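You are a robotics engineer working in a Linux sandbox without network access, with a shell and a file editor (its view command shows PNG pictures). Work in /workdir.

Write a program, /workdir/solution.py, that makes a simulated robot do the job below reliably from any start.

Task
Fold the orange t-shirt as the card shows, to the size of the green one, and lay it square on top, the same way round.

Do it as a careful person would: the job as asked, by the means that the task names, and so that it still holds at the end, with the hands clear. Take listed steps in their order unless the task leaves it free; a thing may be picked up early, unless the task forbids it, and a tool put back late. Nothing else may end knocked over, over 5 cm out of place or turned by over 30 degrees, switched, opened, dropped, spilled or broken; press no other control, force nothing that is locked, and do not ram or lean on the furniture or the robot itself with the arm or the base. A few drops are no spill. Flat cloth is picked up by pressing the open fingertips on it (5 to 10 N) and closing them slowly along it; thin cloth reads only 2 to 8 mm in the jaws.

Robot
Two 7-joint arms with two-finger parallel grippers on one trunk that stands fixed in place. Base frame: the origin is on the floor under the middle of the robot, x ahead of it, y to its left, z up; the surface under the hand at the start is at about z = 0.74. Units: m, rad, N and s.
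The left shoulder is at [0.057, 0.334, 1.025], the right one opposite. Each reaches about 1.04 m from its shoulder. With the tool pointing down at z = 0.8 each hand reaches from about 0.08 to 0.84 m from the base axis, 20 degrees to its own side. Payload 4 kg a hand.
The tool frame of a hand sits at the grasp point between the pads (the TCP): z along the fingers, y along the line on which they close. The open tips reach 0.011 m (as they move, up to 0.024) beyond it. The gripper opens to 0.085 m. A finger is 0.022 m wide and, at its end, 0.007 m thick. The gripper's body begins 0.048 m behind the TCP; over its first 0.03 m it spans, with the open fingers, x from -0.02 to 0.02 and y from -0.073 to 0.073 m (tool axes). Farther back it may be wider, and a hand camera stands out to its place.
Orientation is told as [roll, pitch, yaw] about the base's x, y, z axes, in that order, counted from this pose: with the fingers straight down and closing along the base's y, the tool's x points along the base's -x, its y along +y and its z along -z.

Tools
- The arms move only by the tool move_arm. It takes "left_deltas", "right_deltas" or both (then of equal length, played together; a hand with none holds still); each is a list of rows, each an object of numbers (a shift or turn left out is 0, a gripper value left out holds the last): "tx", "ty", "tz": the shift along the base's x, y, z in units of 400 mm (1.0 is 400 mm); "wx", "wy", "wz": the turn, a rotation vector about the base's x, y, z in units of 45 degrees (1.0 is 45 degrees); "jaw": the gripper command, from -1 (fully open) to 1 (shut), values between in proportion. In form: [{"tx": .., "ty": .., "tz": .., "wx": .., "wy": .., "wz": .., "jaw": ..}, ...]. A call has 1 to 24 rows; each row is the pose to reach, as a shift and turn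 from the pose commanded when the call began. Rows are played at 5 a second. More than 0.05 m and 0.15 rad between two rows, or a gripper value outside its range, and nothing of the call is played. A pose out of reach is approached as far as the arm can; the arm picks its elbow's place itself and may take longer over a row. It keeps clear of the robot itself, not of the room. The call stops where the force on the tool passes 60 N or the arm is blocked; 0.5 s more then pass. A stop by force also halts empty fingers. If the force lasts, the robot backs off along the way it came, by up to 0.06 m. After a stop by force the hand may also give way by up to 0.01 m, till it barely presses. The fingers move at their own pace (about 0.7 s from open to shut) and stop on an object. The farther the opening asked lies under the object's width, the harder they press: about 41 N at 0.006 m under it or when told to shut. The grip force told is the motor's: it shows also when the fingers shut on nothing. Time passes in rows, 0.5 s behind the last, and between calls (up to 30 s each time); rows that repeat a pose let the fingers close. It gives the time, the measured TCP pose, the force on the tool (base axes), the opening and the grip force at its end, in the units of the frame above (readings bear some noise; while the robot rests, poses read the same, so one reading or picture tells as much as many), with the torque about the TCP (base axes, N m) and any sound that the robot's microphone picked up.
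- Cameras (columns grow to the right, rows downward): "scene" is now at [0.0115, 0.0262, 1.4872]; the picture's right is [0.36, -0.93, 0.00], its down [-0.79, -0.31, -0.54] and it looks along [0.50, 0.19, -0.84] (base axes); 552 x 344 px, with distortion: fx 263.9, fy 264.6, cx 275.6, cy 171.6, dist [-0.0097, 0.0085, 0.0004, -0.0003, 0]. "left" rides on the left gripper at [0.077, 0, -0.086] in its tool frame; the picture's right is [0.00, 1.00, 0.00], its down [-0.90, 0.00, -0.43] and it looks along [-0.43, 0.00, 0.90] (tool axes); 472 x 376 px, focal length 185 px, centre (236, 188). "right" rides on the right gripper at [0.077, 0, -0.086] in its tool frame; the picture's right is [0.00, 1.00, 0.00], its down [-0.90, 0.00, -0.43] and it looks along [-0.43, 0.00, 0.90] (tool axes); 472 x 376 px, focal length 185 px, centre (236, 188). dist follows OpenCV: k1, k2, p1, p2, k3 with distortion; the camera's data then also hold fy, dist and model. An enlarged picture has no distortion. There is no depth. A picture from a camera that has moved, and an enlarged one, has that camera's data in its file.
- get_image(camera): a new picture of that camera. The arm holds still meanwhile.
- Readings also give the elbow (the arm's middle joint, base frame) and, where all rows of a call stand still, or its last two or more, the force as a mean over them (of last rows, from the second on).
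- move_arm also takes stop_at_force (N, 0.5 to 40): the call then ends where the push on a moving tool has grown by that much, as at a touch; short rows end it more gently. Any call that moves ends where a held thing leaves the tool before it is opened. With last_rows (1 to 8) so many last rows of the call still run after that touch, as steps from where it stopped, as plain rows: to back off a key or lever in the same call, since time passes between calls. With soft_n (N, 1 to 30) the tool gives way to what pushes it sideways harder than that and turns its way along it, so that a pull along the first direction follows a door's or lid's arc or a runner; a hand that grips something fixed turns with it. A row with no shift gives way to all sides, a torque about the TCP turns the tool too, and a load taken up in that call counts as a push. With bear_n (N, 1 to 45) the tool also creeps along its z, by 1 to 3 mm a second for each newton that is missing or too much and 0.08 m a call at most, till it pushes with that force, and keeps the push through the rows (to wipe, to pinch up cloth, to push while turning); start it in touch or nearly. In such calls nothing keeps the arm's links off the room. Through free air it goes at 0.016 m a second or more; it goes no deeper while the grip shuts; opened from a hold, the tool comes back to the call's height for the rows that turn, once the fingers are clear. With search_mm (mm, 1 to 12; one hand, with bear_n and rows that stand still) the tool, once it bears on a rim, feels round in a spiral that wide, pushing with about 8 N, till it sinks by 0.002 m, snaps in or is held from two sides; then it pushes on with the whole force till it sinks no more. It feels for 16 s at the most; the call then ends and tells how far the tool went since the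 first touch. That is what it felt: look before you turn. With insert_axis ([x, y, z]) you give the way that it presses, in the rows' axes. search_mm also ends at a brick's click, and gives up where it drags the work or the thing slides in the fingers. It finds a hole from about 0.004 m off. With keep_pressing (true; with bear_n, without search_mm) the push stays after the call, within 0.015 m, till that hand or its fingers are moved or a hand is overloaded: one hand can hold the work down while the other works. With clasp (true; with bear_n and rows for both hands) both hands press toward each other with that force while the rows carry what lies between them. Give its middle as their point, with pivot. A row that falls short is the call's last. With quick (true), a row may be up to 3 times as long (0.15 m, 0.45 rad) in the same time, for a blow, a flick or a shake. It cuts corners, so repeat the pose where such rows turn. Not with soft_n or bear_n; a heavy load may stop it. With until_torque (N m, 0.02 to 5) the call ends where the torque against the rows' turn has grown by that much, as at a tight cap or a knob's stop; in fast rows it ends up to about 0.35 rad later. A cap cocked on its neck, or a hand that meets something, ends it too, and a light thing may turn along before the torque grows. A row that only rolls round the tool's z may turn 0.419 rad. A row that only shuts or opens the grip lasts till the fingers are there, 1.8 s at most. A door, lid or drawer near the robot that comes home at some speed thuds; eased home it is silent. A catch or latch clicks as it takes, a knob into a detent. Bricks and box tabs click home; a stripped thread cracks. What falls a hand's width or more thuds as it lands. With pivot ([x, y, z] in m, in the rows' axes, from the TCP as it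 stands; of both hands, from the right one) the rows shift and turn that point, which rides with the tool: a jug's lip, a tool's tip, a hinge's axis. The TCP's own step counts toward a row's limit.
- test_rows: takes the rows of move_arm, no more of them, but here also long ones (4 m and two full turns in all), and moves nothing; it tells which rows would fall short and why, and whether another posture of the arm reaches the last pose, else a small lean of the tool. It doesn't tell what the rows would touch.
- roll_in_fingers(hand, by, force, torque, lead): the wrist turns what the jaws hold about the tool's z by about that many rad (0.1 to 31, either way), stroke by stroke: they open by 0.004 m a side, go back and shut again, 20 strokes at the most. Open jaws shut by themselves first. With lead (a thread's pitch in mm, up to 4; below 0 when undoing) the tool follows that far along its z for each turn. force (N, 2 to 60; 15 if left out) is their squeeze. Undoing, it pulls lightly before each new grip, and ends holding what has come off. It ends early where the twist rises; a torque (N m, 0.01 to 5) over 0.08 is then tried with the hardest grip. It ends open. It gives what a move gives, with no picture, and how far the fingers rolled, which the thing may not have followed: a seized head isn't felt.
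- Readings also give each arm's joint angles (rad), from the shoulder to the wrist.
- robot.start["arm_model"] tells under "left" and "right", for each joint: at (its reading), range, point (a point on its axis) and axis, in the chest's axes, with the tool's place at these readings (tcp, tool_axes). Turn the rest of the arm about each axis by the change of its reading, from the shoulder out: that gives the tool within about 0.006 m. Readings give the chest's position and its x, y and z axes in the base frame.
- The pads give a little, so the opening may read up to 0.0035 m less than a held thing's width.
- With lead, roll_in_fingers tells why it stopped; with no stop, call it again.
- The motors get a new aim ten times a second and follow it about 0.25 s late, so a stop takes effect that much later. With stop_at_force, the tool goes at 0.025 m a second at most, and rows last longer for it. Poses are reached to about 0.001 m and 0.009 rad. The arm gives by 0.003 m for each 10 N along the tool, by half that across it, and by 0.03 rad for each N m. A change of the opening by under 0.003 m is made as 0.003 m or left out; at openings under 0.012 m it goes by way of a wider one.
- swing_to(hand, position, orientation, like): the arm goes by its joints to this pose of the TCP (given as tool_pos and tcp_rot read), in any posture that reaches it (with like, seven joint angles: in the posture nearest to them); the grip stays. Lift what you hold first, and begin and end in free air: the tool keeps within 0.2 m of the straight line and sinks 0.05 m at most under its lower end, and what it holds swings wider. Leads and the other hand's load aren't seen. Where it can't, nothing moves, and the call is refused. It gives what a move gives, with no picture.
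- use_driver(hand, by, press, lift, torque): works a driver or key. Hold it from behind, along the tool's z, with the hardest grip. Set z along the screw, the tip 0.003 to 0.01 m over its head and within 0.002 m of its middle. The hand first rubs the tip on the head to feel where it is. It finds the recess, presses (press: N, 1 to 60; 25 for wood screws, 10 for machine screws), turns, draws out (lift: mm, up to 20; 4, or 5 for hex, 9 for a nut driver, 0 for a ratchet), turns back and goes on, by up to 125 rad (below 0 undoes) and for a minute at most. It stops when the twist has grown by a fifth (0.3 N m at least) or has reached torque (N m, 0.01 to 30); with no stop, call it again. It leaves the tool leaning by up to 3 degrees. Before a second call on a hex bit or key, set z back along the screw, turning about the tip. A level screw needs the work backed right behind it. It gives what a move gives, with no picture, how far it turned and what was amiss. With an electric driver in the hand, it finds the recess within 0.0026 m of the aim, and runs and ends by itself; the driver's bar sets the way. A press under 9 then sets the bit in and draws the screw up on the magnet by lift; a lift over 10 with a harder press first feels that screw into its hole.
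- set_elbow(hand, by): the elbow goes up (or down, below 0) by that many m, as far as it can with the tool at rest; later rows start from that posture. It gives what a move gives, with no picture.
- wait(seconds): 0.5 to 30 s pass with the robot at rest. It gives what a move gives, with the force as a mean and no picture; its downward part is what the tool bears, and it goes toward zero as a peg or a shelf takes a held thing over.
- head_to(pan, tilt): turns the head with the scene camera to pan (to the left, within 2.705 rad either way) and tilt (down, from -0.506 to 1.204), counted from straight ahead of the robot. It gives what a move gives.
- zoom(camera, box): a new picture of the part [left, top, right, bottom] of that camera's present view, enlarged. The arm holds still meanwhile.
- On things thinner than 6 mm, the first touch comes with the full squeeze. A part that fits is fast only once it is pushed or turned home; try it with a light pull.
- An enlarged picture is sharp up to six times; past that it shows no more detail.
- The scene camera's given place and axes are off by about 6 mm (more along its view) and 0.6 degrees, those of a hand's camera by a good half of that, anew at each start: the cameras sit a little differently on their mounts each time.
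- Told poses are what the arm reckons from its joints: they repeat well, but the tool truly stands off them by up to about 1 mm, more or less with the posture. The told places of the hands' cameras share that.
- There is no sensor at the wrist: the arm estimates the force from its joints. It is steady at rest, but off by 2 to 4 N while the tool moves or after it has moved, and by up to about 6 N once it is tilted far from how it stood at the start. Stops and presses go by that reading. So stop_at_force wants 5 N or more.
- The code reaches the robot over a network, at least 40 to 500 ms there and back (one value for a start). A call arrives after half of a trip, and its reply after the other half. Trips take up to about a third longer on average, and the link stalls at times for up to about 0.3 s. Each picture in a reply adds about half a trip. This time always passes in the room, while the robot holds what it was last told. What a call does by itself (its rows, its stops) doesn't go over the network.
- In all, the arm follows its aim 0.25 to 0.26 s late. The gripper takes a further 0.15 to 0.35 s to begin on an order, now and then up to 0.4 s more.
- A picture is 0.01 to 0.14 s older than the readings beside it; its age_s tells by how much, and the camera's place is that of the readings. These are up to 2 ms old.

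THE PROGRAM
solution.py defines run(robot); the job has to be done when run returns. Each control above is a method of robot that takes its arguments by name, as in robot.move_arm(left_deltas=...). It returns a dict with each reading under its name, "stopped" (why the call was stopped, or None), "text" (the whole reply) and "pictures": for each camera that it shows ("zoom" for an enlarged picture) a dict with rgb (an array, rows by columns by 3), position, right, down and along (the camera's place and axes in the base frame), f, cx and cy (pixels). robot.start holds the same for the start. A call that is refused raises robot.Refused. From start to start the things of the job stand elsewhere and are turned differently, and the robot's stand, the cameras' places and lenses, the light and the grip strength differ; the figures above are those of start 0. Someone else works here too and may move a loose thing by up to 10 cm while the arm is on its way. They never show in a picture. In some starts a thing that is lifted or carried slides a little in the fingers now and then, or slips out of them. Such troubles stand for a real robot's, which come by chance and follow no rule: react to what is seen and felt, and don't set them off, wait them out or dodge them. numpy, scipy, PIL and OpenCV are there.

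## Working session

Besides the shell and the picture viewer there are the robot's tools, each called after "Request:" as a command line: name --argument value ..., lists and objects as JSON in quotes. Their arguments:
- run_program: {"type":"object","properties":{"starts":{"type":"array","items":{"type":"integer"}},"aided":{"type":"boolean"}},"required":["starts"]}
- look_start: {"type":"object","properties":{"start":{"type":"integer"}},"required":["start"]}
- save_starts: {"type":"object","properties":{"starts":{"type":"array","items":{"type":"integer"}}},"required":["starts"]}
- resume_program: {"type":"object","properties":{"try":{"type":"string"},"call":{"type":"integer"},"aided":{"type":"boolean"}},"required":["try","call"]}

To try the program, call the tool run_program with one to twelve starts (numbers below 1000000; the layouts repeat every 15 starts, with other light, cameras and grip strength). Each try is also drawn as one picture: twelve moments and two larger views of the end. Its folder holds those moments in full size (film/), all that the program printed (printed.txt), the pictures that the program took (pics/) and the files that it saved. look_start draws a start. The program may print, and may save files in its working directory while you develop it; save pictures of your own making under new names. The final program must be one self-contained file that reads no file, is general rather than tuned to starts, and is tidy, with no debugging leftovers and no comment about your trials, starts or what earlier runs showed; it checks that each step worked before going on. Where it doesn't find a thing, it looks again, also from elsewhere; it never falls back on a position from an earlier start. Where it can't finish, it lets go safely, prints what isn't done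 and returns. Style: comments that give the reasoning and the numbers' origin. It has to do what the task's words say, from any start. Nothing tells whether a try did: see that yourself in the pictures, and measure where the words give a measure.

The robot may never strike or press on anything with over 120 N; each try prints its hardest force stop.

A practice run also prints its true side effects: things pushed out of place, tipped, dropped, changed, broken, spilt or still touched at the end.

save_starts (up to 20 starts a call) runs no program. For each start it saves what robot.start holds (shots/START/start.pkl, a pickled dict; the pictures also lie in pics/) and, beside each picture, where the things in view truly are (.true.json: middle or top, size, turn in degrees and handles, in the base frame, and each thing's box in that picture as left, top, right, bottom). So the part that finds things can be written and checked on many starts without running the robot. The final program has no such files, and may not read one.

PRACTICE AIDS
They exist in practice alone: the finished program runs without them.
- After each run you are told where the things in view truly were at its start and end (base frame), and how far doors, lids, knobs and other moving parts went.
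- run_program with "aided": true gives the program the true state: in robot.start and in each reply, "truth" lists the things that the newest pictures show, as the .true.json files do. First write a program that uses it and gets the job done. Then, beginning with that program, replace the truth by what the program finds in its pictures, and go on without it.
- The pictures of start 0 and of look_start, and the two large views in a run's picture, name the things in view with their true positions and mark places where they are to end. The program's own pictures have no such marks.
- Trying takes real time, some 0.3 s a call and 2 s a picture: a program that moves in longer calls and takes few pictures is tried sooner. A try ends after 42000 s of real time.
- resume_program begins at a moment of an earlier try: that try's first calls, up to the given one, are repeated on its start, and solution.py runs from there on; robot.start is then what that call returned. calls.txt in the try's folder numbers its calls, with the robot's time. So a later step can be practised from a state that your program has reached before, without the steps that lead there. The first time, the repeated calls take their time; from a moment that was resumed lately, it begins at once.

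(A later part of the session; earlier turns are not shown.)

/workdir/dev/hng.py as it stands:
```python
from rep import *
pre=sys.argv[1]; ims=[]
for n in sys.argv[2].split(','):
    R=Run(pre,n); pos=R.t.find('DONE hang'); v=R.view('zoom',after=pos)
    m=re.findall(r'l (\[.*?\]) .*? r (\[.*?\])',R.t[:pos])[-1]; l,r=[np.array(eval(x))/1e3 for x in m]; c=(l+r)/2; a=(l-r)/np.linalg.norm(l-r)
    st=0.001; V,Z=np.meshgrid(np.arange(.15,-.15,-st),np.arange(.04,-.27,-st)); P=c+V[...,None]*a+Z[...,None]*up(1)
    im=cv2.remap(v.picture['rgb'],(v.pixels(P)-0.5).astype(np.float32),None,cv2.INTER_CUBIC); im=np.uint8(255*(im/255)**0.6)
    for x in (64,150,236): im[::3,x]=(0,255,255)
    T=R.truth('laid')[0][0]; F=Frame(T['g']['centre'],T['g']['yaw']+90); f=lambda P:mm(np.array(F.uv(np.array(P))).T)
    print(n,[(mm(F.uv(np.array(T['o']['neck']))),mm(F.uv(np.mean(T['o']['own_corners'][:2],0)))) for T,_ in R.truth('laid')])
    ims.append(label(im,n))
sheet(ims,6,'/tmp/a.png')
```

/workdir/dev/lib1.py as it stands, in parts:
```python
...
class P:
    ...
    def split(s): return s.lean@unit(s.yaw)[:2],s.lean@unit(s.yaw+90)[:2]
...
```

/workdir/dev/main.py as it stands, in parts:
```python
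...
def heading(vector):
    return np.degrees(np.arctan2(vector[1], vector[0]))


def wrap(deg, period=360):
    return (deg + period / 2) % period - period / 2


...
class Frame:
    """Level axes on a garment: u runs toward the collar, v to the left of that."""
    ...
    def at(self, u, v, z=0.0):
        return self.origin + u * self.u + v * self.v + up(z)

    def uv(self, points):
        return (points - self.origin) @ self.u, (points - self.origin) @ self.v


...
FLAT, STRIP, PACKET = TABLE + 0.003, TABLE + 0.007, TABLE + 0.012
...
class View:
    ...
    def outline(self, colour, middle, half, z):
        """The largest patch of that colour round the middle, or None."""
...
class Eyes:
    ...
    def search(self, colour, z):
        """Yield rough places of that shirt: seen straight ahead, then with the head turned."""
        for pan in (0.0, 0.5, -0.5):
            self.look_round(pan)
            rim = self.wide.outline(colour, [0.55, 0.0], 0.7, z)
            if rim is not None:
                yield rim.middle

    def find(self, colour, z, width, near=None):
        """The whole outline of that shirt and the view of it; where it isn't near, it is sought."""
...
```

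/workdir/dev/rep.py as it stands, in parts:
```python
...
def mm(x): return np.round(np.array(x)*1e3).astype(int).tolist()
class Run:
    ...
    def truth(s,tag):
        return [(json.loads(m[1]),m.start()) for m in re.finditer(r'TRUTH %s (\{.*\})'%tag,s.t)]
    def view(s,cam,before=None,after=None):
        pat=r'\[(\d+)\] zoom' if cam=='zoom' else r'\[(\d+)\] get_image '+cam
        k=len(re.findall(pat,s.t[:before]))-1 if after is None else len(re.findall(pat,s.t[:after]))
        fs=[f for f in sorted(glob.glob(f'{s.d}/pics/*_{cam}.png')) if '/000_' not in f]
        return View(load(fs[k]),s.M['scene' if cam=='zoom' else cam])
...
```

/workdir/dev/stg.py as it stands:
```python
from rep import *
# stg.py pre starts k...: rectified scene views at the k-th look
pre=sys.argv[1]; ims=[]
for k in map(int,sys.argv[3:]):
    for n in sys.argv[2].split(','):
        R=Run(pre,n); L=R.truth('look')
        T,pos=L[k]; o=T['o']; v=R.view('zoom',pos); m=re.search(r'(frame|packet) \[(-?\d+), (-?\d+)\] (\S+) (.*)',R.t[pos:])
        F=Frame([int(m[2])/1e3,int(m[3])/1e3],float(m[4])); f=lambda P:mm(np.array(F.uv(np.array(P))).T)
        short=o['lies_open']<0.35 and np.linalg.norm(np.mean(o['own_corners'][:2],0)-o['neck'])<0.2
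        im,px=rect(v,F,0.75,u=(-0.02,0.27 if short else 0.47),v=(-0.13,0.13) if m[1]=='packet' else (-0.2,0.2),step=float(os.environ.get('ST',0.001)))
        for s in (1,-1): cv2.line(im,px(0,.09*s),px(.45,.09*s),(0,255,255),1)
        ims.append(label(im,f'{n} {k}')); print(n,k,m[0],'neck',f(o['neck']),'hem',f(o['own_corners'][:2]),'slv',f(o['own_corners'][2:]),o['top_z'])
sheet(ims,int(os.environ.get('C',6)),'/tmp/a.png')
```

```bash
cd /workdir/dev; python rep.py 010 0,1,2,3,4,5,6,7,9,10,11,14; tail -60 ../runs/010_start1/log.txt | cut -c1-260
```

```text
0 top 0.824 neck [101, 5] hem [[89, 41], [82, -42]] | u [-120, 111] v [-96, 106] LW [233, 187] ang -0.2 {'SLEEVE_OPENING': 0.04, 'IN_SLEEVE': -0.003, 'SLEEVE_UP': 0.002, 'LAY_WIPE': 0.05, 'LAY_RISE': 0.002, 'SKEW': 0}
1 top 0.821 neck [102, 14] hem [[88, 42], [92, -48]] | u [-116, 115] v [-100, 105] LW [230, 191] ang -3.0 {'SLEEVE_OPENING': 0.04, 'IN_SLEEVE': -0.003, 'SLEEVE_UP': 0.002, 'LAY_WIPE': 0.05, 'LAY_RISE': -0.004}
2 top 0.822 neck [103, 22] hem [[78, 37], [81, -61]] | u [-119, 116] v [-105, 103] LW [232, 194] ang -1.6 {'SLEEVE_UP': 0.012, 'LAY_WIPE': 0.05, 'LAY_RISE': 0.002}
3 top 0.825 neck [100, -11] hem [[90, 42], [84, -33]] | u [-116, 113] v [-96, 97] LW [228, 184] ang -1.0 {'SLEEVE_OPENING': 0.04, 'IN_SLEEVE': -0.002, 'SLEEVE_UP': 0.01, 'FOLD_GRIP': 0.83, 'LAY_WIPE': 0.05, 'LAY_RISE': 0.002}
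4 top 0.826 neck [91, -5] hem [[86, 35], [87, -47]] | u [-126, 110] v [-101, 102] LW [233, 191] ang -0.3 {'SLEEVE_UP': 0.012, 'LAY_WIPE': 0.05, 'LAY_RISE': -0.004, 'FOLD_GRIP': 0.83}
5 top 0.833 neck [101, 2] hem [[88, 36], [77, -46]] | u [-115, 115] v [-97, 103] LW [232, 187] ang 0.9 {'SLEEVE_OPENING': 0.04, 'IN_SLEEVE': -0.002, 'SLEEVE_UP': 0.01, 'FOLD_GRIP': 0.83}
6 top 0.823 neck [88, -11] hem [[96, 47], [87, -36]] | u [-128, 108] v [-106, 99] LW [229, 194] ang -2.3 {'SLEEVE_OPENING': 0.04, 'IN_SLEEVE': -0.002, 'SLEEVE_UP': 0.01, 'LAY_WIPE': 0.05, 'LAY_RISE': -0.004}
7 top 0.822 neck [105, -1] hem [[97, 53], [89, -46]] | u [-117, 117] v [-100, 104] LW [232, 195] ang 0.2 {'SLEEVE_OPENING': 0.04, 'IN_SLEEVE': -0.003, 'SLEEVE_UP': 0.002, 'FOLD_GRIP': 0.83, 'LAY_WIPE': 0.05, 'LAY_RISE': 0.002}
9 top 0.825 neck [95, 4] hem [[95, 34], [91, -39]] | u [-119, 111] v [-95, 96] LW [227, 177] ang 1.1 {'SLEEVE_UP': 0.012, 'SKEW': 0}
10 top 0.826 neck [98, 8] hem [[95, 28], [82, -38]] | u [-120, 116] v [-95, 100] LW [234, 179] ang -0.2 {'SLEEVE_OPENING': 0.04, 'IN_SLEEVE': -0.002, 'SLEEVE_UP': 0.01}
11 top 0.83 neck [110, 3] hem [[95, 47], [87, -33]] | u [-113, 118] v [-89, 100] LW [232, 175] ang 0.8 {'SLEEVE_UP': 0.012, 'LAY_WIPE': 0.05, 'LAY_RISE': 0.002}
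14 top 0.827 neck [95, -2] hem [[88, 47], [80, -36]] | u [-121, 106] v [-99, 104] LW [225, 185] ang -0.4 {'SLEEVE_OPENING': 0.04, 'IN_SLEEVE': -0.003, 'SLEEVE_UP': 0.002, 'FOLD_GRIP': 0.83}
   share 1.00 of 549 within 0.004
[78] 173.7 2779s mo  l [457, 151, 819] w39.9 F1 e1.34 q7 1.2 r [462, 16, 819] w39.6 F-0 e1.31 q7 1.7
[79] get_image left
   share 1.00 of 303 within 0.012
[80] get_image right
   share 0.98 of 303 within 0.012
[81] 176.8 2849s mo  l [456, 152, 749] w39.9 F2 e1.30 q7 1.2 r [462, 16, 750] w39.6 F0 e1.28 q7 1.9
[82] 179.7 3147s mo 7 l [440, 149, 749] w7.1 F7 e1.31 q7 1.2 r [446, 18, 749] w7.1 F7 e1.29 q7 1.9
[83] 184.2 3580s mo  l [320, 148, 1047] w7.1 F0 e1.44 q7 1.5 r [323, 10, 1045] w7.1 F-1 e1.44 q7 1.1
   DONE hang
[84] zoom scene
[85] 189.8 4061s mo  l [578, -244, 1037] w6.8 F2 e1.31 q7 0.9 r [543, -375, 1036] w6.5 F1 e1.43 q7 2.3
[86] zoom scene
   share 1.00 of 547 within 0.004
[87] 195.8 4522s mo  l [364, -186, 810] w6.8 F2 e1.29 q7 0.6 r [328, -317, 811] w6.5 F0 e1.39 q7 2.8
[88] get_image left
[89] get_image right
   skew 2.0
   TRUTH laid {"o": {"name": "orange t-shirt", "centre": [0.409, -0.265, 0.806], "corners": [[0.485, -0.372, 0.807], [0.529, -0.199, 0.795], [0.367, -0.167, 0.801], [0.32, -0.327, 0.801]], "top_z": 0.835, "own_corners": [[0.505, -0.254, 0.81], [0.491, -0.339, 
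[90] 202.2 4918s mo  l [577, -243, 1027] w6.8 F-0 e1.31 q7 0.8 r [543, -375, 1028] w6.5 F1 e1.43 q7 2.3
[91] 203.5 4981s mo  l [578, -252, 1037] w6.8 F2 e1.31 q7 0.9 r [539, -381, 1036] w6.5 F1 e1.43 q7 2.3
[92] zoom scene
   share 1.00 of 547 within 0.004
[93] 209.4 5315s mo  l [366, -187, 811] w6.8 F3 e1.29 q7 0.6 r [325, -317, 811] w6.0 F0 e1.39 q7 2.8
[94] get_image left
[95] get_image right
   skew -0.2
   TRUTH laid {"o": {"name": "orange t-shirt", "centre": [0.412, -0.267, 0.804], "corners": [[0.49, -0.376, 0.8], [0.533, -0.204, 0.794], [0.37, -0.169, 0.801], [0.317, -0.326, 0.8]], "top_z": 0.834, "own_corners": [[0.514, -0.259, 0.806], [0.491, -0.344, 0.79
[96] 213.8 5553s mo  l [313, -171, 855] w29.9 F0 e1.33 q7 0.6 r [273, -300, 854] w29.9 F-0 e1.43 q7 2.4
   DONE lay_on_pile
[97] 216.8 5561s mo  l [312, -171, 943] w29.9 F2 e1.36 q7 0.6 r [273, -301, 945] w29.9 F0 e1.42 q7 2.3
[98] 220.8 5571s mo  l [490, 259, 1031] w29.9 F2 e1.40 q7 1.3 r [273, -301, 945] w29.9 F0 e1.42 q7 2.3
[99] 223.9 5580s mo  l [490, 259, 1031] w29.9 F1 e1.40 q7 1.3 r [414, -390, 981] w85.2 F-1 e1.40 q7 1.8
[100] get_image right
   packet [307, -229] -19.0 [232, 193, 7]
[101] 226.6 5589s mo  l [490, 261, 1030] w29.9 F1 e1.40 q7 1.3 r [416, -391, 979] w30.4 F0 e1.39 q7 1.8
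[102] 227.8 5593s mo  l [489, 259, 1060] w29.9 F0 e1.40 q7 1.3 r [416, -390, 1010] w30.4 F-0 e1.40 q7 1.8
[103] 229.2 5597s mo  l [491, 260, 1140] w29.9 F-0 e1.41 q7 1.3 r [415, -390, 1089] w30.4 F-0 e1.41 q7 1.7
   TRUTH end {"o": {"name": "orange t-shirt", "centre": [0.406, -0.265, 0.803], "corners": [[0.486, -0.373, 0.803], [0.527, -0.2, 0.795], [0.332, -0.16, 0.805], [0.287, -0.316, 0.8]], "top_z": 0.821, "own_corners": [[0.511, -0.257, 0.806], [0.49, -0.344, 0.799
[104] zoom scene
[105] 231.9 5606s mo  l [449, 500, 1050] w29.9 F-0 e1.41 q7 1.7 r [415, -390, 1089] w30.4 F-0 e1.41 q7 1.8
[106] 235.4 5616s mo  l [449, 500, 1050] w29.9 F0 e1.41 q7 1.7 r [448, -183, 969] w85.2 F1 e1.26 q7 0.1 !! ['right hand out of reach, approached as far as the arm can: row 8 (row 8: joint 1, 6 at its end (1 is at the shoulder); short by 0.025 m and 0.087 rad)'
[107] 236.5 5619s mo  l [449, 500, 1050] w29.9 F0 e1.41 q7 1.7 r [448, -183, 968] w85.2 F0 e1.26 q7 0.1 !! ['right hand out of reach, approached as far as the arm can: row 1 (row 1: joint 1, 6 at its end (1 is at the shoulder); short by 0.03 m and 0.105 rad)']
[108] 237.6 5623s mo  l [449, 500, 1050] w29.9 F0 e1.41 q7 1.7 r [448, -183, 968] w85.2 F0 e1.26 q7 0.1 !! ['right hand out of reach, approached as far as the arm can: row 1 (row 1: joint 1, 6 at its end (1 is at the shoulder); short by 0.03 m and 0.105 rad)']
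[109] 238.8 5627s mo  l [449, 500, 1050] w29.9 F0 e1.41 q7 1.7 r [447, -183, 967] w85.2 F0 e1.25 q7 0.1 !! ['right hand out of reach, approached as far as the arm can: row 1 (row 1: joint 1, 6 at its end (1 is at the shoulder); short by 0.03 m and 0.105 rad)']
[110] 239.9 5631s mo  l [449, 500, 1050] w29.9 F0 e1.41 q7 1.7 r [447, -184, 967] w85.2 F-0 e1.26 q7 0.1 !! ['right hand out of reach, approached as far as the arm can: row 1 (row 1: joint 1, 6 at its end (1 is at the shoulder); short by 0.03 m and 0.105 rad)'
Traceback (most recent call last):
  File "solution.py", line 1088, in run
    if not VARS.get('all', {}).get('NO_AFTER'): after(jobs[0], spy, v)
                                                ~~~~~^^^^^^^^^^^^^^^^^
  File "solution.py", line 1044, in after
    job.eyes.zoom(c, 0.42); side_views(job)
                            ~~~~~~~~~~^^^^^
  File "solution.py", line 1039, in side_views
    job.arms.move({'right': [pose.moved(up(0.1)), pose]}); job.eyes.view('right')
    ~~~~~~~~~~~~~^^^^^^^^^^^^^^^^^^^^^^^^^^^^^^^^^^^^^^^^
  File "solution.py", line 526, in move
    raise Trouble(f"a move ended early: {stopped or 'out of reach'}")
<run_path>.Trouble: a move ended early: out of reach
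```

View /tmp/a.png

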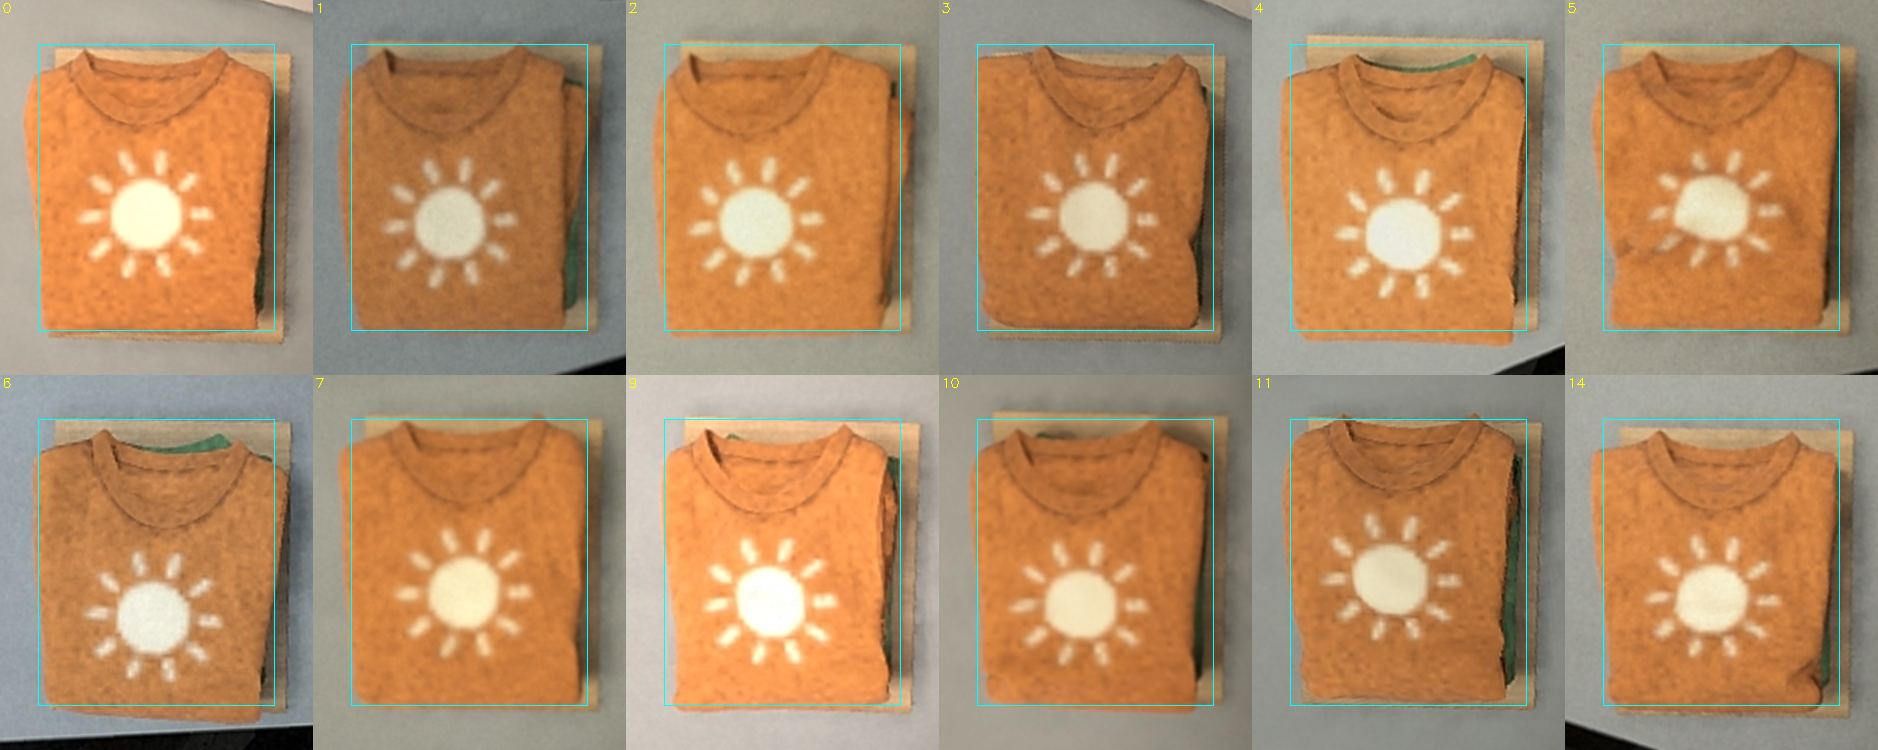

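```bash
cd /workdir/dev; cat > skw.py <<'E'
from rep import *
for pre in sys.argv[1:]:
  for d in sorted(glob.glob(f'/workdir/runs/{pre}_start*'),key=lambda d:int(d.split('start')[1])):
    n=d.split('start')[1]; R=Run(pre,n); pos=R.t.find('DONE hang')
    if pos<0: continue
    T,lp=R.truth('look')[-1]; o=T['o']
    m=re.search(r'packet \[(-?\d+), (-?\d+)\] (\S+) (.*)',R.t[lp:]); F=Frame([int(m[1])/1e3,int(m[2])/1e3],float(m[3]))
    L=re.findall(r'l (\[.*?\]) w(\S+) .*? r (\[.*?\]) w(\S+)',R.t[:pos]); down=L[-3]; pin=L[-2]
    ins=[]; sc=[]
    rs=R.view('zoom',lp).outline('orange',F.at(.1,0),.2,PACKET)
    for h,tip in (('left',down[0]),('right',down[2])):
        tip=np.array(eval(tip))/1e3; tu,tv=F.uv(tip)
        for rim,out in ((R.view(h,pos).outline('orange',tip,0.15,PACKET),ins),(rs,sc)):
            u,v=F.uv(rim.points[rim.clear]); s=(abs(v-tv)<.012)&(u<.03)
            out.append(round((tu-0.02-np.median(u[s]))*1e3,1) if s.any() else None)
    nk=F.uv(np.array(o['neck']))[1]; hm=F.uv(np.mean(o['own_corners'][:2],0))[1]
    TT=(R.truth('laid') or R.truth('end'))[0][0]; G=Frame(TT['g']['centre'],TT['g']['yaw']+90)
    a=np.array(G.uv(np.array(TT['o']['neck']))); b=np.array(G.uv(np.mean(TT['o']['own_corners'][:2],0)))
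    print(pre,n,'hd',m[3],'table neck,hem v',mm([nk,hm]),'inside',ins,'scene',sc,'w',pin[1],pin[3],'| laid neck',mm(a),'hem',mm(b),'div',mm(a[1]-b[1]),'G.83' if '0.83' in R.var else '')
E
python skw.py 009 010 | sed 's/np.float64//g'
```

```text
009 0 hd 179.7 table neck,hem v [-2, 7] inside [(-1.0), (-0.0)] scene [(4.0), (3.0)] w 6.6 8.4 | laid neck [108, -1] hem [73, -6] div 5 
009 1 hd 181.0 table neck,hem v [-3, 2] inside [(-2.1), (0.1)] scene [(2.0), (5.9)] w 8.0 10.0 | laid neck [97, 6] hem [80, 6] div 0 
009 2 hd 180.9 table neck,hem v [-1, -3] inside [(1.0), (2.0)] scene [(3.1), (5.0)] w 7.6 6.4 | laid neck [99, 21] hem [80, 15] div 6 
009 3 hd 180.3 table neck,hem v [-2, -3] inside [(-3.0), (0.0)] scene [(5.0), (2.0)] w 7.5 7.5 | laid neck [102, 8] hem [84, 14] div -6 
009 4 hd 178.3 table neck,hem v [0, 7] inside [(-2.0), (4.1)] scene [(5.1), (6.0)] w 7.5 6.7 | laid neck [103, -2] hem [72, 2] div -4 
009 5 hd 179.0 table neck,hem v [0, 3] inside [(-7.0), (2.9)] scene [(4.0), (6.0)] w 7.6 9.2 | laid neck [96, -5] hem [68, -14] div 9 
009 6 hd 181.1 table neck,hem v [-3, 6] inside [(-3.1), (2.2)] scene [(0.9), (5.0)] w 8.4 10.3 | laid neck [100, -12] hem [77, -5] div -7 
009 7 hd 178.5 table neck,hem v [-4, 6] inside [(-2.0), (0.0)] scene [(4.0), (3.8)] w 8.4 10.4 | laid neck [96, -1] hem [70, -6] div 5 
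009 9 hd 179.2 table neck,hem v [-4, 7] inside [(-2.9), (-1.0)] scene [(3.1), (4.1)] w 7.7 8.4 | laid neck [105, 1] hem [84, -7] div 8 
009 10 hd 180.8 table neck,hem v [0, -6] inside [(-1.9), (1.2)] scene [(5.5), (5.0)] w 7.7 7.7 | laid neck [95, 13] hem [82, 9] div 4 
009 11 hd 178.6 table neck,hem v [-2, 5] inside [(-4.0), (-1.1)] scene [(5.1), (2.9)] w 7.6 8.0 | laid neck [100, -2] hem [68, -3] div 2 
009 14 hd 182.7 table neck,hem v [-6, -2] inside [(-1.2), (0.2)] scene [(-0.4), (5.1)] w 7.5 8.0 | laid neck [99, 39] hem [76, 27] div 12 
010 0 hd 179.9 table neck,hem v [0, 3] inside [(-3.0), (1.0)] scene [(5.0), (6.0)] w 7.3 8.0 | laid neck [95, 3] hem [77, -3] div 6 
010 1 hd 182.1 table neck,hem v [-2, -3] inside [(-4.0), (1.2)] scene [(5.1), (6.2)] w 7.1 7.1 | laid neck [103, 13] hem [86, 0] div 13 
010 2 hd 181.1 table neck,hem v [-7, -4] inside [(1.0), (2.2)] scene [(4.1), (5.6)] w 8.4 6.8 | laid neck [97, 35] hem [83, 8] div 27 
010 3 hd 180.8 table neck,hem v [4, 0] inside [(-2.1), (0.0)] scene [(2.0), (-2.6)] w 7.1 8.2 | laid neck [99, -10] hem [85, 7] div -17 G.83
010 4 hd 178.4 table neck,hem v [5, 9] inside [(-4.0), (1.9)] scene [(-0.0), (-0.2)] w 6.7 7.2 | laid neck [96, -8] hem [86, -7] div -1 G.83
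010 5 hd 179.3 table neck,hem v [-1, 9] inside [(1.1), (3.9)] scene [(3.0), (1.1)] w 5.9 7.9 | laid neck [101, 3] hem [81, -5] div 8 G.83
010 6 hd 180.2 table neck,hem v [1, -3] inside [(-5.0), (-1.0)] scene [(4.0), (2.0)] w 7.9 8.4 | laid neck [99, 4] hem [89, 8] div -4 
010 7 hd 179.1 table neck,hem v [0, 7] inside [(-2.0), (0.0)] scene [(3.0), (6.6)] w 8.4 8.8 | laid neck [97, 4] hem [84, 1] div 3 G.83
010 9 hd 181.9 table neck,hem v [0, 0] inside [(1.0), (1.1)] scene [(2.8), (7.9)] w 7.9 8.4 | laid neck [90, -5] hem [87, -11] div 6 
010 10 hd 181.9 table neck,hem v [-5, -3] inside [(2.9), (-0.8)] scene [(3.4), (0.1)] w 8.7 7.1 | laid neck [94, 23] hem [89, 8] div 15 
010 11 hd 178.9 table neck,hem v [1, 4] inside [(-3.0), (0.9)] scene [(0.0), (6.9)] w 7.2 8.4 | laid neck [106, -11] hem [84, -7] div -4 
010 14 hd 180.9 table neck,hem v [-1, -5] inside [(-5.4), (-4.6)] scene [(-1.3), (0.4)] w 7.3 7.5 | laid neck [95, 6] hem [80, 9] div -3 G.83
```

```bash
cd /workdir/dev; cat > skw2.py <<'E'
from rep import *
rows=[]
for pre in sys.argv[1:]:
  for d in sorted(glob.glob(f'/workdir/runs/{pre}_start*'),key=lambda d:int(d.split('start')[1])):
    n=d.split('start')[1]; R=Run(pre,n); pos=R.t.find('DONE hang')
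    if pos<0: continue
    LL=R.truth('look'); T,lp=LL[-1]; o=T['o']
    def fr(p):
        m=re.search(r'packet \[(-?\d+), (-?\d+)\] (\S+) (.*)',R.t[p:]); return Frame([int(m[1])/1e3,int(m[2])/1e3],float(m[3]))
    F=fr(lp); hp=R.t.find('DONE carry_hem'); S,sp=[x for x in LL if x[1]<hp][-1]; FS=fr(sp)
    ax=heading(np.array(S['o']['neck'])-np.mean(S['o']['own_corners'][:2],0))%360
    rs=R.view('zoom',lp).outline('orange',F.at(.1,0),.2,PACKET); u,v=F.uv(rs.points); s=(abs(v)<.07)&(u<.03)
    fe=F.deg-np.degrees(np.polyfit(v[s],u[s],1)[0])
    TT=(R.truth('laid') or R.truth('end'))[0][0]; G=Frame(TT['g']['centre'],TT['g']['yaw']+90)
    a=np.array(G.uv(np.array(TT['o']['neck']))); b=np.array(G.uv(np.mean(TT['o']['own_corners'][:2],0)))
    side=-1 if int(n)%15 in (1,2,3,10,14) else 1
    print(pre,n,side,'packet %.1f strip %.1f true %.1f foldedge %.1f'%(F.deg%360,FS.deg%360,ax,fe%360),'origin in strip',mm(FS.uv(F.origin)),'neck,hem in strip',mm([FS.uv(np.array(o['neck']))[1],FS.uv(np.mean(o['own_corners'][:2],0))[1]]),'| laid',mm([a[1],b[1]]))
    rows.append([side,wrap(F.deg-FS.deg),wrap(F.deg-ax),wrap(F.deg-fe),FS.uv(F.origin)[1]*1e3,a[1]*1e3,b[1]*1e3,(a[1]-b[1])*1e3])
print(np.round(np.corrcoef(np.array(rows).T),2))
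E
python skw2.py 009 010 | sed 's/np.float64//g'
```

```text
009 0 1 packet 179.7 strip 179.2 true 178.7 foldedge 178.6 origin in strip [214, -3] neck,hem in strip [-3, 5] | laid [-1, -6]
009 1 -1 packet 181.0 strip 180.7 true 181.1 foldedge 182.6 origin in strip [217, 0] neck,hem in strip [-1, 4] | laid [6, 6]
009 2 -1 packet 180.9 strip 180.6 true 180.5 foldedge 181.7 origin in strip [216, 0] neck,hem in strip [0, -3] | laid [21, 15]
009 3 -1 packet 180.3 strip 180.7 true 181.1 foldedge 179.6 origin in strip [217, 2] neck,hem in strip [-1, -2] | laid [8, 14]
009 4 1 packet 178.3 strip 179.2 true 178.6 foldedge 179.1 origin in strip [217, 0] neck,hem in strip [-3, 4] | laid [-2, 2]
009 5 1 packet 179.0 strip 179.3 true 178.9 foldedge 179.5 origin in strip [216, 2] neck,hem in strip [0, 4] | laid [-5, -14]
009 6 1 packet 181.1 strip 178.9 true 178.4 foldedge 183.5 origin in strip [219, -10] neck,hem in strip [-5, 4] | laid [-12, -5]
009 7 1 packet 178.5 strip 178.7 true 178.2 foldedge 178.5 origin in strip [215, 1] neck,hem in strip [-4, 6] | laid [-1, -6]
009 9 1 packet 179.2 strip 179.4 true 178.7 foldedge 179.5 origin in strip [217, -2] neck,hem in strip [-7, 5] | laid [1, -7]
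009 10 -1 packet 180.8 strip 180.6 true 180.7 foldedge 180.5 origin in strip [218, 2] neck,hem in strip [3, -3] | laid [13, 9]
009 11 1 packet 178.6 strip 178.6 true 178.0 foldedge 178.1 origin in strip [215, 0] neck,hem in strip [-2, 6] | laid [-2, -3]
009 14 -1 packet 182.7 strip 182.4 true 182.1 foldedge 184.7 origin in strip [215, 1] neck,hem in strip [-4, 0] | laid [39, 27]
010 0 1 packet 179.9 strip 179.2 true 178.9 foldedge 180.0 origin in strip [220, -2] neck,hem in strip [1, 4] | laid [3, -3]
010 1 -1 packet 182.1 strip 180.8 true 180.7 foldedge 182.8 origin in strip [221, -4] neck,hem in strip [-1, -2] | laid [13, 0]
010 2 -1 packet 181.1 strip 180.3 true 179.8 foldedge 181.2 origin in strip [221, -1] neck,hem in strip [-5, -2] | laid [35, 8]
010 3 -1 packet 180.8 strip 180.7 true 181.0 foldedge 181.3 origin in strip [219, 2] neck,hem in strip [7, 3] | laid [-10, 7]
010 4 1 packet 178.4 strip 179.3 true 180.1 foldedge 181.5 origin in strip [221, 1] neck,hem in strip [2, 6] | laid [-8, -7]
010 5 1 packet 179.3 strip 178.8 true 178.3 foldedge 180.9 origin in strip [222, -4] neck,hem in strip [-3, 7] | laid [3, -5]
010 6 1 packet 180.2 strip 179.0 true 178.9 foldedge 179.8 origin in strip [220, -3] neck,hem in strip [2, -1] | laid [4, 8]
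010 7 1 packet 179.1 strip 178.2 true 178.1 foldedge 180.2 origin in strip [218, -2] neck,hem in strip [1, 9] | laid [4, 1]
010 9 1 packet 181.9 strip 179.4 true 178.9 foldedge 183.9 origin in strip [225, -9] neck,hem in strip [0, 1] | laid [-5, -11]
010 10 -1 packet 181.9 strip 180.4 true 179.9 foldedge 180.6 origin in strip [222, -2] neck,hem in strip [-1, 1] | laid [23, 8]
010 11 1 packet 178.9 strip 178.5 true 178.5 foldedge 182.6 origin in strip [220, 1] neck,hem in strip [3, 6] | laid [-11, -7]
010 14 -1 packet 180.9 strip 180.9 true 180.7 foldedge 181.9 origin in strip [216, 2] neck,hem in strip [0, -4] | laid [6, 9]
[[ 1.    0.01  0.14 -0.2  -0.38 -0.67 -0.78 -0.16]
 [ 0.01  1.    0.93 -0.06 -0.82  0.08 -0.08  0.21]
 [ 0.14  0.93  1.    0.07 -0.83  0.1  -0.16  0.34]
 [-0.2  -0.06  0.07  1.    0.19  0.27  0.18  0.21]
 [-0.38 -0.82 -0.83  0.19  1.    0.18  0.37 -0.14]
 [-0.67  0.08  0.1   0.27  0.18  1.    0.75  0.69]
 [-0.78 -0.08 -0.16  0.18  0.37  0.75  1.    0.04]
 [-0.16  0.21  0.34  0.21 -0.14  0.69  0.04  1.  ]]
```

```bash
cd /workdir/dev; diff main_009.py main.py | cut -c1-170; tail -1 ../runs/009_start0/solution.py | cut -c1-1500
```

```text
39a40,41
> SLEEVE_OPENING = 0.03
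> SLEEVE_UP = 0.002
44c46
< STILL = 0.6
---
> STILL = 0.7
47,48c49,50
< SIDE_BEND = 0.013
< TAPER = 0.022
---
> SIDE_BEND = 0.009
> TAPER = 0.026
51c53
< HEM_BEND = 0.036
---
> HEM_BEND = 0.030
60c62
< LAY_INSIDE = 0.034
---
> LAY_INSIDE = 0.038
64,65c66,68
< LAY_WIPE = 0.02
< LAY_RISE = 0.012
---
> LAY_WIPE = 0.035
> LAY_RISE = 0.004
> SKEW = 1.5
539,540c542,546
<     def pinch(self, poses, shift):
<         """Press the open fingers on the cloth and close them slowly while the hands shift."""
---
>     def pinch(self, poses, inward):
>         """Press the open fingers on the cloth's edge and close them slowly.
> 
>         The hands shift inward meanwhile, so that the inner finger stands still and makes no wrinkle.
>         """
542a549
>             shift = inward * (pose.opening / 2 - 0.003)     # less half the thickness of the bite
727c734
<                      sleeve_hand: (u[upper & (v > sleeve - 0.003)].mean() + 0.002, sleeve - IN_SLEEVE)}
---
>                      sleeve_hand: (u[upper & (v > sleeve - 0.003)].mean() + SLEEVE_UP, sleeve - IN_SLEEVE)}
769,770c776,777
<             tip = frame.at(u, sign * (v - PINCH_OPENING / 2), FLAT)
<             pose = facing(hand, tip, across, opening=PINCH_OPENING)
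---
>             opening = PINCH_OPENING if hand == hem_hand else SLEEVE_OPENING
>             pose = facing(hand, frame.at(u, sign * (v - opening / 2), FLAT), across, opening=opening)
773,774c780
<         # The hands shift as they close, so that the inner finger stands still and makes no wrinkle.
<         self.arms.pinch(poses, inward * (PINCH_OPENING / 2 - 0.002))
---
>         self.arms.pinch(poses, inward)
779c785
<             radius = v - PINCH_OPENING + 0.002 - hinge
---
>             radius = v - pose.opening + 0.003 - hinge
841c847
<         self.arms.pinch(poses, frame.u * (PINCH_OPENING / 2 - 0.002))
---
>         self.arms.pinch(poses, frame.u)
898c904
<         self.arms.pinch(poses, frame.u * (FOLD_OPENING / 2 * np.cos(lean) - 0.004))
---
>         self.arms.pinch(poses, frame.u)
909,913c915,924
<         """Let the collar touch down at the pile's far edge, then draw the fold back over the pile."""
<         lean = 0
<         for _ in range(TRIES):
<             pile = self.pile.frame
<             above = pile.at(self.pile.length + LAY_BEYOND, 0, self.pile_top + self.pile.length + 0.033)
---
>         """Let the collar touch down at the pile's far edge, then draw the fold back over the pile.
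> 
>         A fold that sits a little askew in the fingers puts the collar off to one side. That shows
>         while the hands still hold, so they take the shirt up again and lay it turned the other way.
>         """
>         lean = turn = 0
>         for tries_left in range(TRIES, -1, -1):
>             line = Frame(self.pile.frame.at(LAY_INSIDE, 0), self.pile.frame.deg + turn)
>             run = self.pile.length + LAY_BEYOND - LAY_INSIDE
>             above = line.at(run, 0, self.pile_top + self.pile.length + 0.033)
915c926
<             self.arms.move(self.ways_of([self.pair(middle + (above - middle) * t, deg + (pile.deg - deg) * t,
---
>             self.arms.move(self.ways_of([self.pair(middle + (above - middle) * t, deg + (line.deg - deg) * t,
918,919c929,941
<             middle, deg, lean = above, pile.deg, -25
<             if not self.follow_pile():
---
>             middle, deg, lean = above, line.deg, -25
>             if self.follow_pile() and tries_left:
>                 continue
>             low = self.pile_top + LAY_HEIGHT
>             fall = above[2] - 0.04 - low
>             pairs = [self.pair(above - up(0.04 * t), deg, lean) for t in eased(4)]
>             for t in eased(18):
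>                 bow = LAY_BOW * t * (1 - t)
>                 pairs.append(self.pair(line.at(run * (1 - t - bow), 0, low + fall * (1 - t + bow)), deg,
>                                        lean * (1 - t) + LAY_LEAN * t))
>             self.arms.move(self.ways_of(pairs))
>             skew = self.skew_on_pile()
>             if abs(skew) < SKEW or tries_left <= 2:
921,930c943,961
<         start = above - up(0.04)
<         end = pile.at(LAY_INSIDE, 0, self.pile_top + LAY_HEIGHT)
<         run, fall = (start - end) @ pile.u, start[2] - end[2]
<         pairs = [self.pair(above + (start - above) * t, deg, lean) for t in eased(4)]
<         for t in eased(18):
<             bow = LAY_BOW * t * (1 - t)
<             pairs.append(self.pair(end + pile.u * run * (1 - t - bow) + up(fall * (1 - t + bow)), deg,
<                                    lean * (1 - t) + LAY_LEAN * t))
<         self.arms.move(self.ways_of(pairs))
<         self.arms.release(HANDS, -pile.u, LAY_WIPE, LAY_RISE)
---
>             turn -= skew
>             self.arms.move(self.ways_of(pairs[-2::-1]))
>         self.arms.release(HANDS, -line.u, LAY_WIPE, LAY_RISE)
> 
>     def skew_on_pile(self):
>         """The angle by which the held shirt's collar half is off the pile's middle line."""
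>         pile = self.pile.frame
>         reach = 0.75 * self.pile.length
>         sides = []
>         for hand, side in HANDS.items():    # each hand's camera sees its own side
>             rim = self.eyes.view(hand).outline("orange", pile.at(reach / 2, 0), 0.2, self.pile_top + 0.014)
>             if rim is None:
>                 return 0.0
>             u, v = pile.uv(rim.points[rim.clear])
>             beside = (np.abs(u - reach) < 0.025) & (side * v > self.pile.width / 4)
>             if not beside.any():
>                 return 0.0
>             sides.append(edge(v, beside, side))
>         return np.degrees(np.arctan2(np.mean(sides), reach - LAY_INSIDE))
VARS={'(263.9, 0.4643)': {'post': 'pat'}, '(262.3, 0.4497)': {'post': 'pat', 'pat_w': 0.04, 'pat_u': (0.02, 0.2)}, '(288.6, 0.447)': {'post': 'pat', 'pat_n': 15}, '(266.3, 0.4515)': {'post': 'drag', 'du': 0.012, 'dv': 0}, '(209.6, 0.485)': {'post': 'drag', 'du': 0, 'dv': 0.012}, '(216.1, 0.5265)': {'post': 'drag', 'du': -0.012, 'dv': 0, 'drag_n': 5}, '(263.6, 0.5416)': {'LAY_HEIGHT': 0.02}, '(229.7, 0.4722)': {'LAY_LEAN': 20}, '(276.2, 0.5119)': {'LAY_LEAN': -20}, '(285.7, 0.4259)': {'LAY_WIPE': 0.035, 'LAY_RISE': 0.004}, '(262.8, 0.4701)': {'LAY_WIPE': 0.0, 'LAY_RISE': 0.02}, '(290.4, 0.4663)': {'LAY_BOW': 0.0}, 'all': {'STILL': 0.0}}
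```

```bash
cd /workdir/dev; python hng.py 010 0,1,2,3,4,5,6,7,9,10,11,14
```

```text
0 [([95, 3], [77, -3]), ([99, 9], [76, 3]), ([100, 5], [84, -1])]
1 [([103, 13], [86, 0]), ([108, 12], [92, -3])]
2 [([97, 35], [83, 8]), ([105, 20], [81, -13])]
3 [([99, -10], [85, 7])]
4 [([96, -8], [86, -7])]
5 [([101, 3], [81, -5])]
6 [([99, 4], [89, 8]), ([101, -2], [91, 5])]
7 [([97, 4], [84, 1]), ([101, -3], [90, -4]), ([105, -3], [94, 2])]
9 [([90, -5], [87, -11]), ([93, 2], [89, -6]), ([94, 5], [93, -3])]
10 [([94, 23], [89, 8]), ([100, 9], [89, -5])]
11 [([106, -11], [84, -7]), ([109, 8], [88, 6]), ([110, 3], [90, 7])]
14 [([95, 6], [80, 9]), ([95, -2], [84, 5])]
```

View /tmp/a.png

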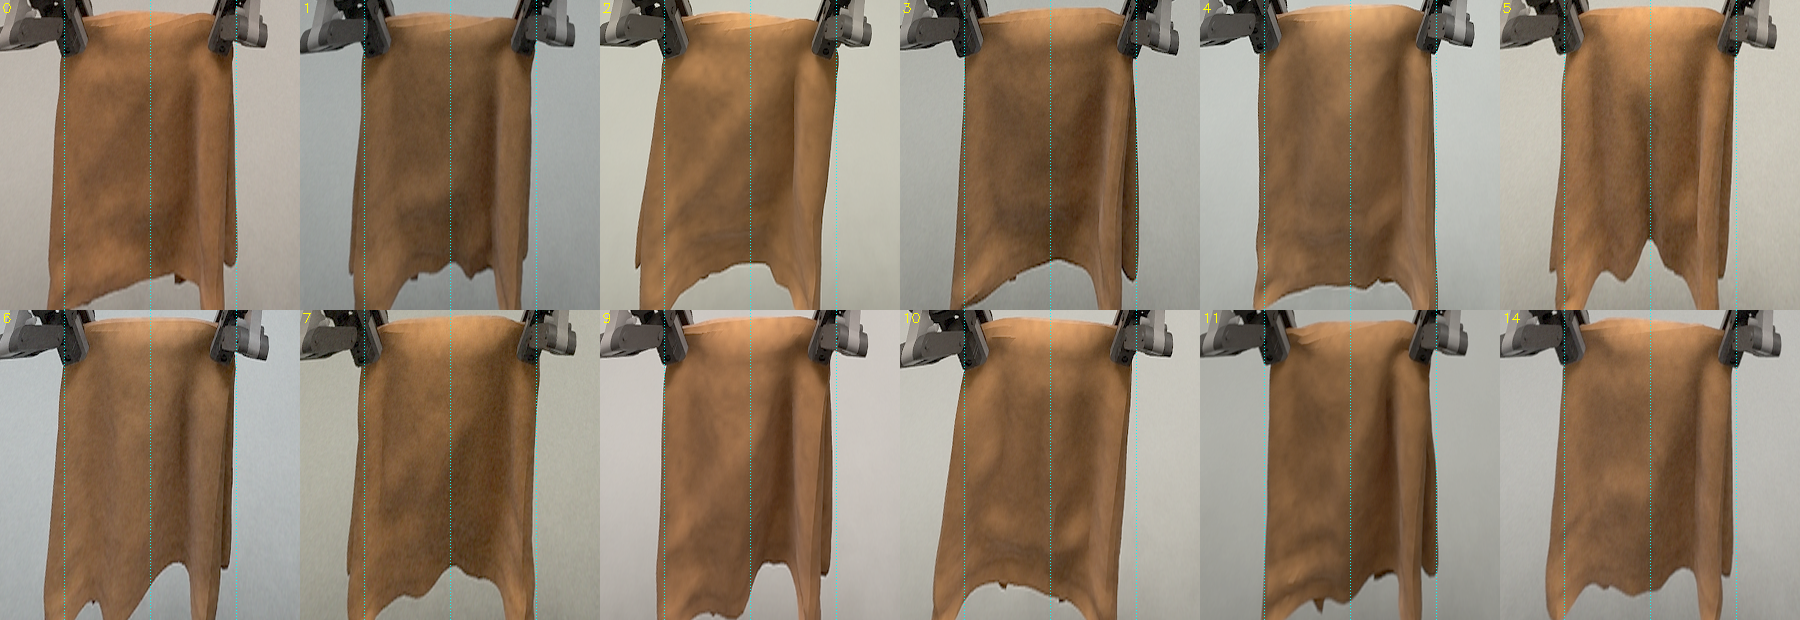

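```bash
cd /workdir/runs; ls | sed 's/_start.*//' | sort | uniq -c; for p in 004 005 006 007 008; do d=$(ls -d ${p}_* | head -1); echo "== $p"; tail -1 $d/solution.py | sed "s/'([0-9., ]*)'://g" | cut -c1-1700; done; grep -h "TRUTH end" 010_start7/log.txt
```

```text
      1 002
      1 003
      4 005
     12 006
     12 007
     12 008
     12 009
     12 010
== 004
== 005
    b.show('end')
== 006
VARS={ {'dry': 0.05},  {'dry': 0.05},  {'dry': 0.05},  {'dry': 0.05},  {'dry': 0.05},  {'upto': 2},  {'upto': 2, 'lean': 0},  {'upto': 2, 'lean': 50, 'zh': 0.016, 'zs': 0.012},  {'upto': 2, 'w': 0.024, 'eh': 0.002, 'es': 0.006},  {'upto': 2, 'exh': 0.008, 'exs': 0.0, 'eh': -0.003, 'es': 0.002},  {'upto': 2, 'us': 0.315, 'es': 0.02},  {'upto': 2, 'arc': 0.55, 'uh': 0.05}}
== 007
VARS={ {},  {'flean': 0, 'harc': 0.12},  {'fw': 0.03, 'fslide': 0.026},  {'fw': 0.055, 'fslide': 0.05, 'hto': 0.45},  {'flean': 30, 'fslide': 0.03, 'lean': 15},  {'flean': 40, 'fslide': 0.03, 'hw': 0.036},  {'fslide': 0.018, 'harc': 0.17},  {'flean': 30, 'fw': 0.05, 'fslide': 0.04, 'wipe': 0.045, 'wipez': 0.004},  {'back1': 30, 'hv': 0.075},  {'fv': 0.078, 'wipe': 0.045, 'wipez': 0.004, 'he': 0.003},  {'flean': 20, 'back1': 20, 'wipe': 0.045, 'wipez': 0.004},  {'flean': 40, 'fw': 0.03, 'fslide': 0.03, 'hz': 0.03}}
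== 008
        b.go({'right':[P(C+[0.0,0.0,0.15],-90),P(C+[0.06,0,0.1],-180,[10,0])]}); b.show('far'); b.pic('right')
   TRUTH end {"o": {"name": "orange t-shirt", "centre": [0.467, -0.301, 0.803], "corners": [[0.57, -0.394, 0.806], [0.576, -0.213, 0.801], [0.377, -0.216, 0.804], [0.36, -0.376, 0.806]], "top_z": 0.822, "own_corners": [[0.58, -0.259, 0.795], [0.562, -0.357, 0.797], [0.507, -0.252, 0.804], [0.499, -0.348, 0.8]], "lies_open": 0.27, "neck": [0.582, -0.314, 0.793]}, "g": {"name": "folded green t-shirt", "centre": [0.478, -0.302, 0.78], "size": [0.189, 0.229, 0.021], "yaw": -96.0, "tilt": 0, "foot_top_z": [0.77, 0.791]}}ls: cannot access '004_*': No such file or directory
tail: cannot open '/solution.py' for reading: No such file or directory
```

```bash
cd /workdir/runs; grep -n -A14 "^VARS" 008_start0/solution.py | sed "s/'([0-9., ]*)'://g" | cut -c1-1800 | head -5; grep -n "fe\b\|'fin\|fslide\|'fw'" 008_start0/solution.py | cut -c1-260 | head -12; cd ../dev; python stg.py 010 0,1,2,3,7,10 -2 -1
```

```text
0 -2 packet [488, 83] 179.9 [227, 175, 1] neck [212, 1] hem [[222, -16], [220, 23]] slv [[124, -53], [125, 55]] 0.773
1 -2 packet [487, 85] 182.0 [224, 177, 4] neck [208, -1] hem [[225, -24], [221, 19]] slv [[124, -49], [122, 38]] 0.777
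2 -2 packet [520, 91] 181.1 [226, 180, 3] neck [209, -7] hem [[222, -23], [216, 16]] slv [[110, -16], [116, 46]] 0.774
3 -2 packet [486, 81] 180.9 [225, 178, 3] neck [209, 5] hem [[222, -18], [217, 20]] slv [[126, -52], [126, 50]] 0.775
7 -2 packet [488, 85] 178.9 [228, 181, 2] neck [210, 1] hem [[220, -17], [219, 33]] slv [[116, -43], [127, 50]] 0.776
10 -2 packet [485, 84] 181.7 [224, 177, 3] neck [208, -3] hem [[222, -20], [221, 17]] slv [[124, -53], [126, 53]] 0.775
0 -1 packet [484, 82] 179.9 [225, 175, 1] neck [208, 0] hem [[218, -17], [216, 22]] slv [[120, -54], [121, 54]] 0.773
1 -1 packet [484, 85] 182.1 [222, 175, 4] neck [205, -2] hem [[222, -24], [218, 19]] slv [[121, -49], [119, 38]] 0.777
2 -1 packet [516, 91] 181.1 [224, 178, 3] neck [205, -7] hem [[218, -23], [212, 16]] slv [[106, -16], [112, 46]] 0.774
3 -1 packet [483, 80] 180.8 [223, 177, 3] neck [206, 4] hem [[219, -19], [214, 19]] slv [[123, -53], [123, 49]] 0.775
7 -1 packet [485, 85] 179.1 [226, 179, 2] neck [207, 0] hem [[217, -18], [217, 32]] slv [[113, -43], [124, 50]] 0.776
10 -1 packet [481, 83] 181.9 [223, 176, 3] neck [204, -5] hem [[217, -21], [217, 16]] slv [[120, -54], [122, 52]] 0.775
```

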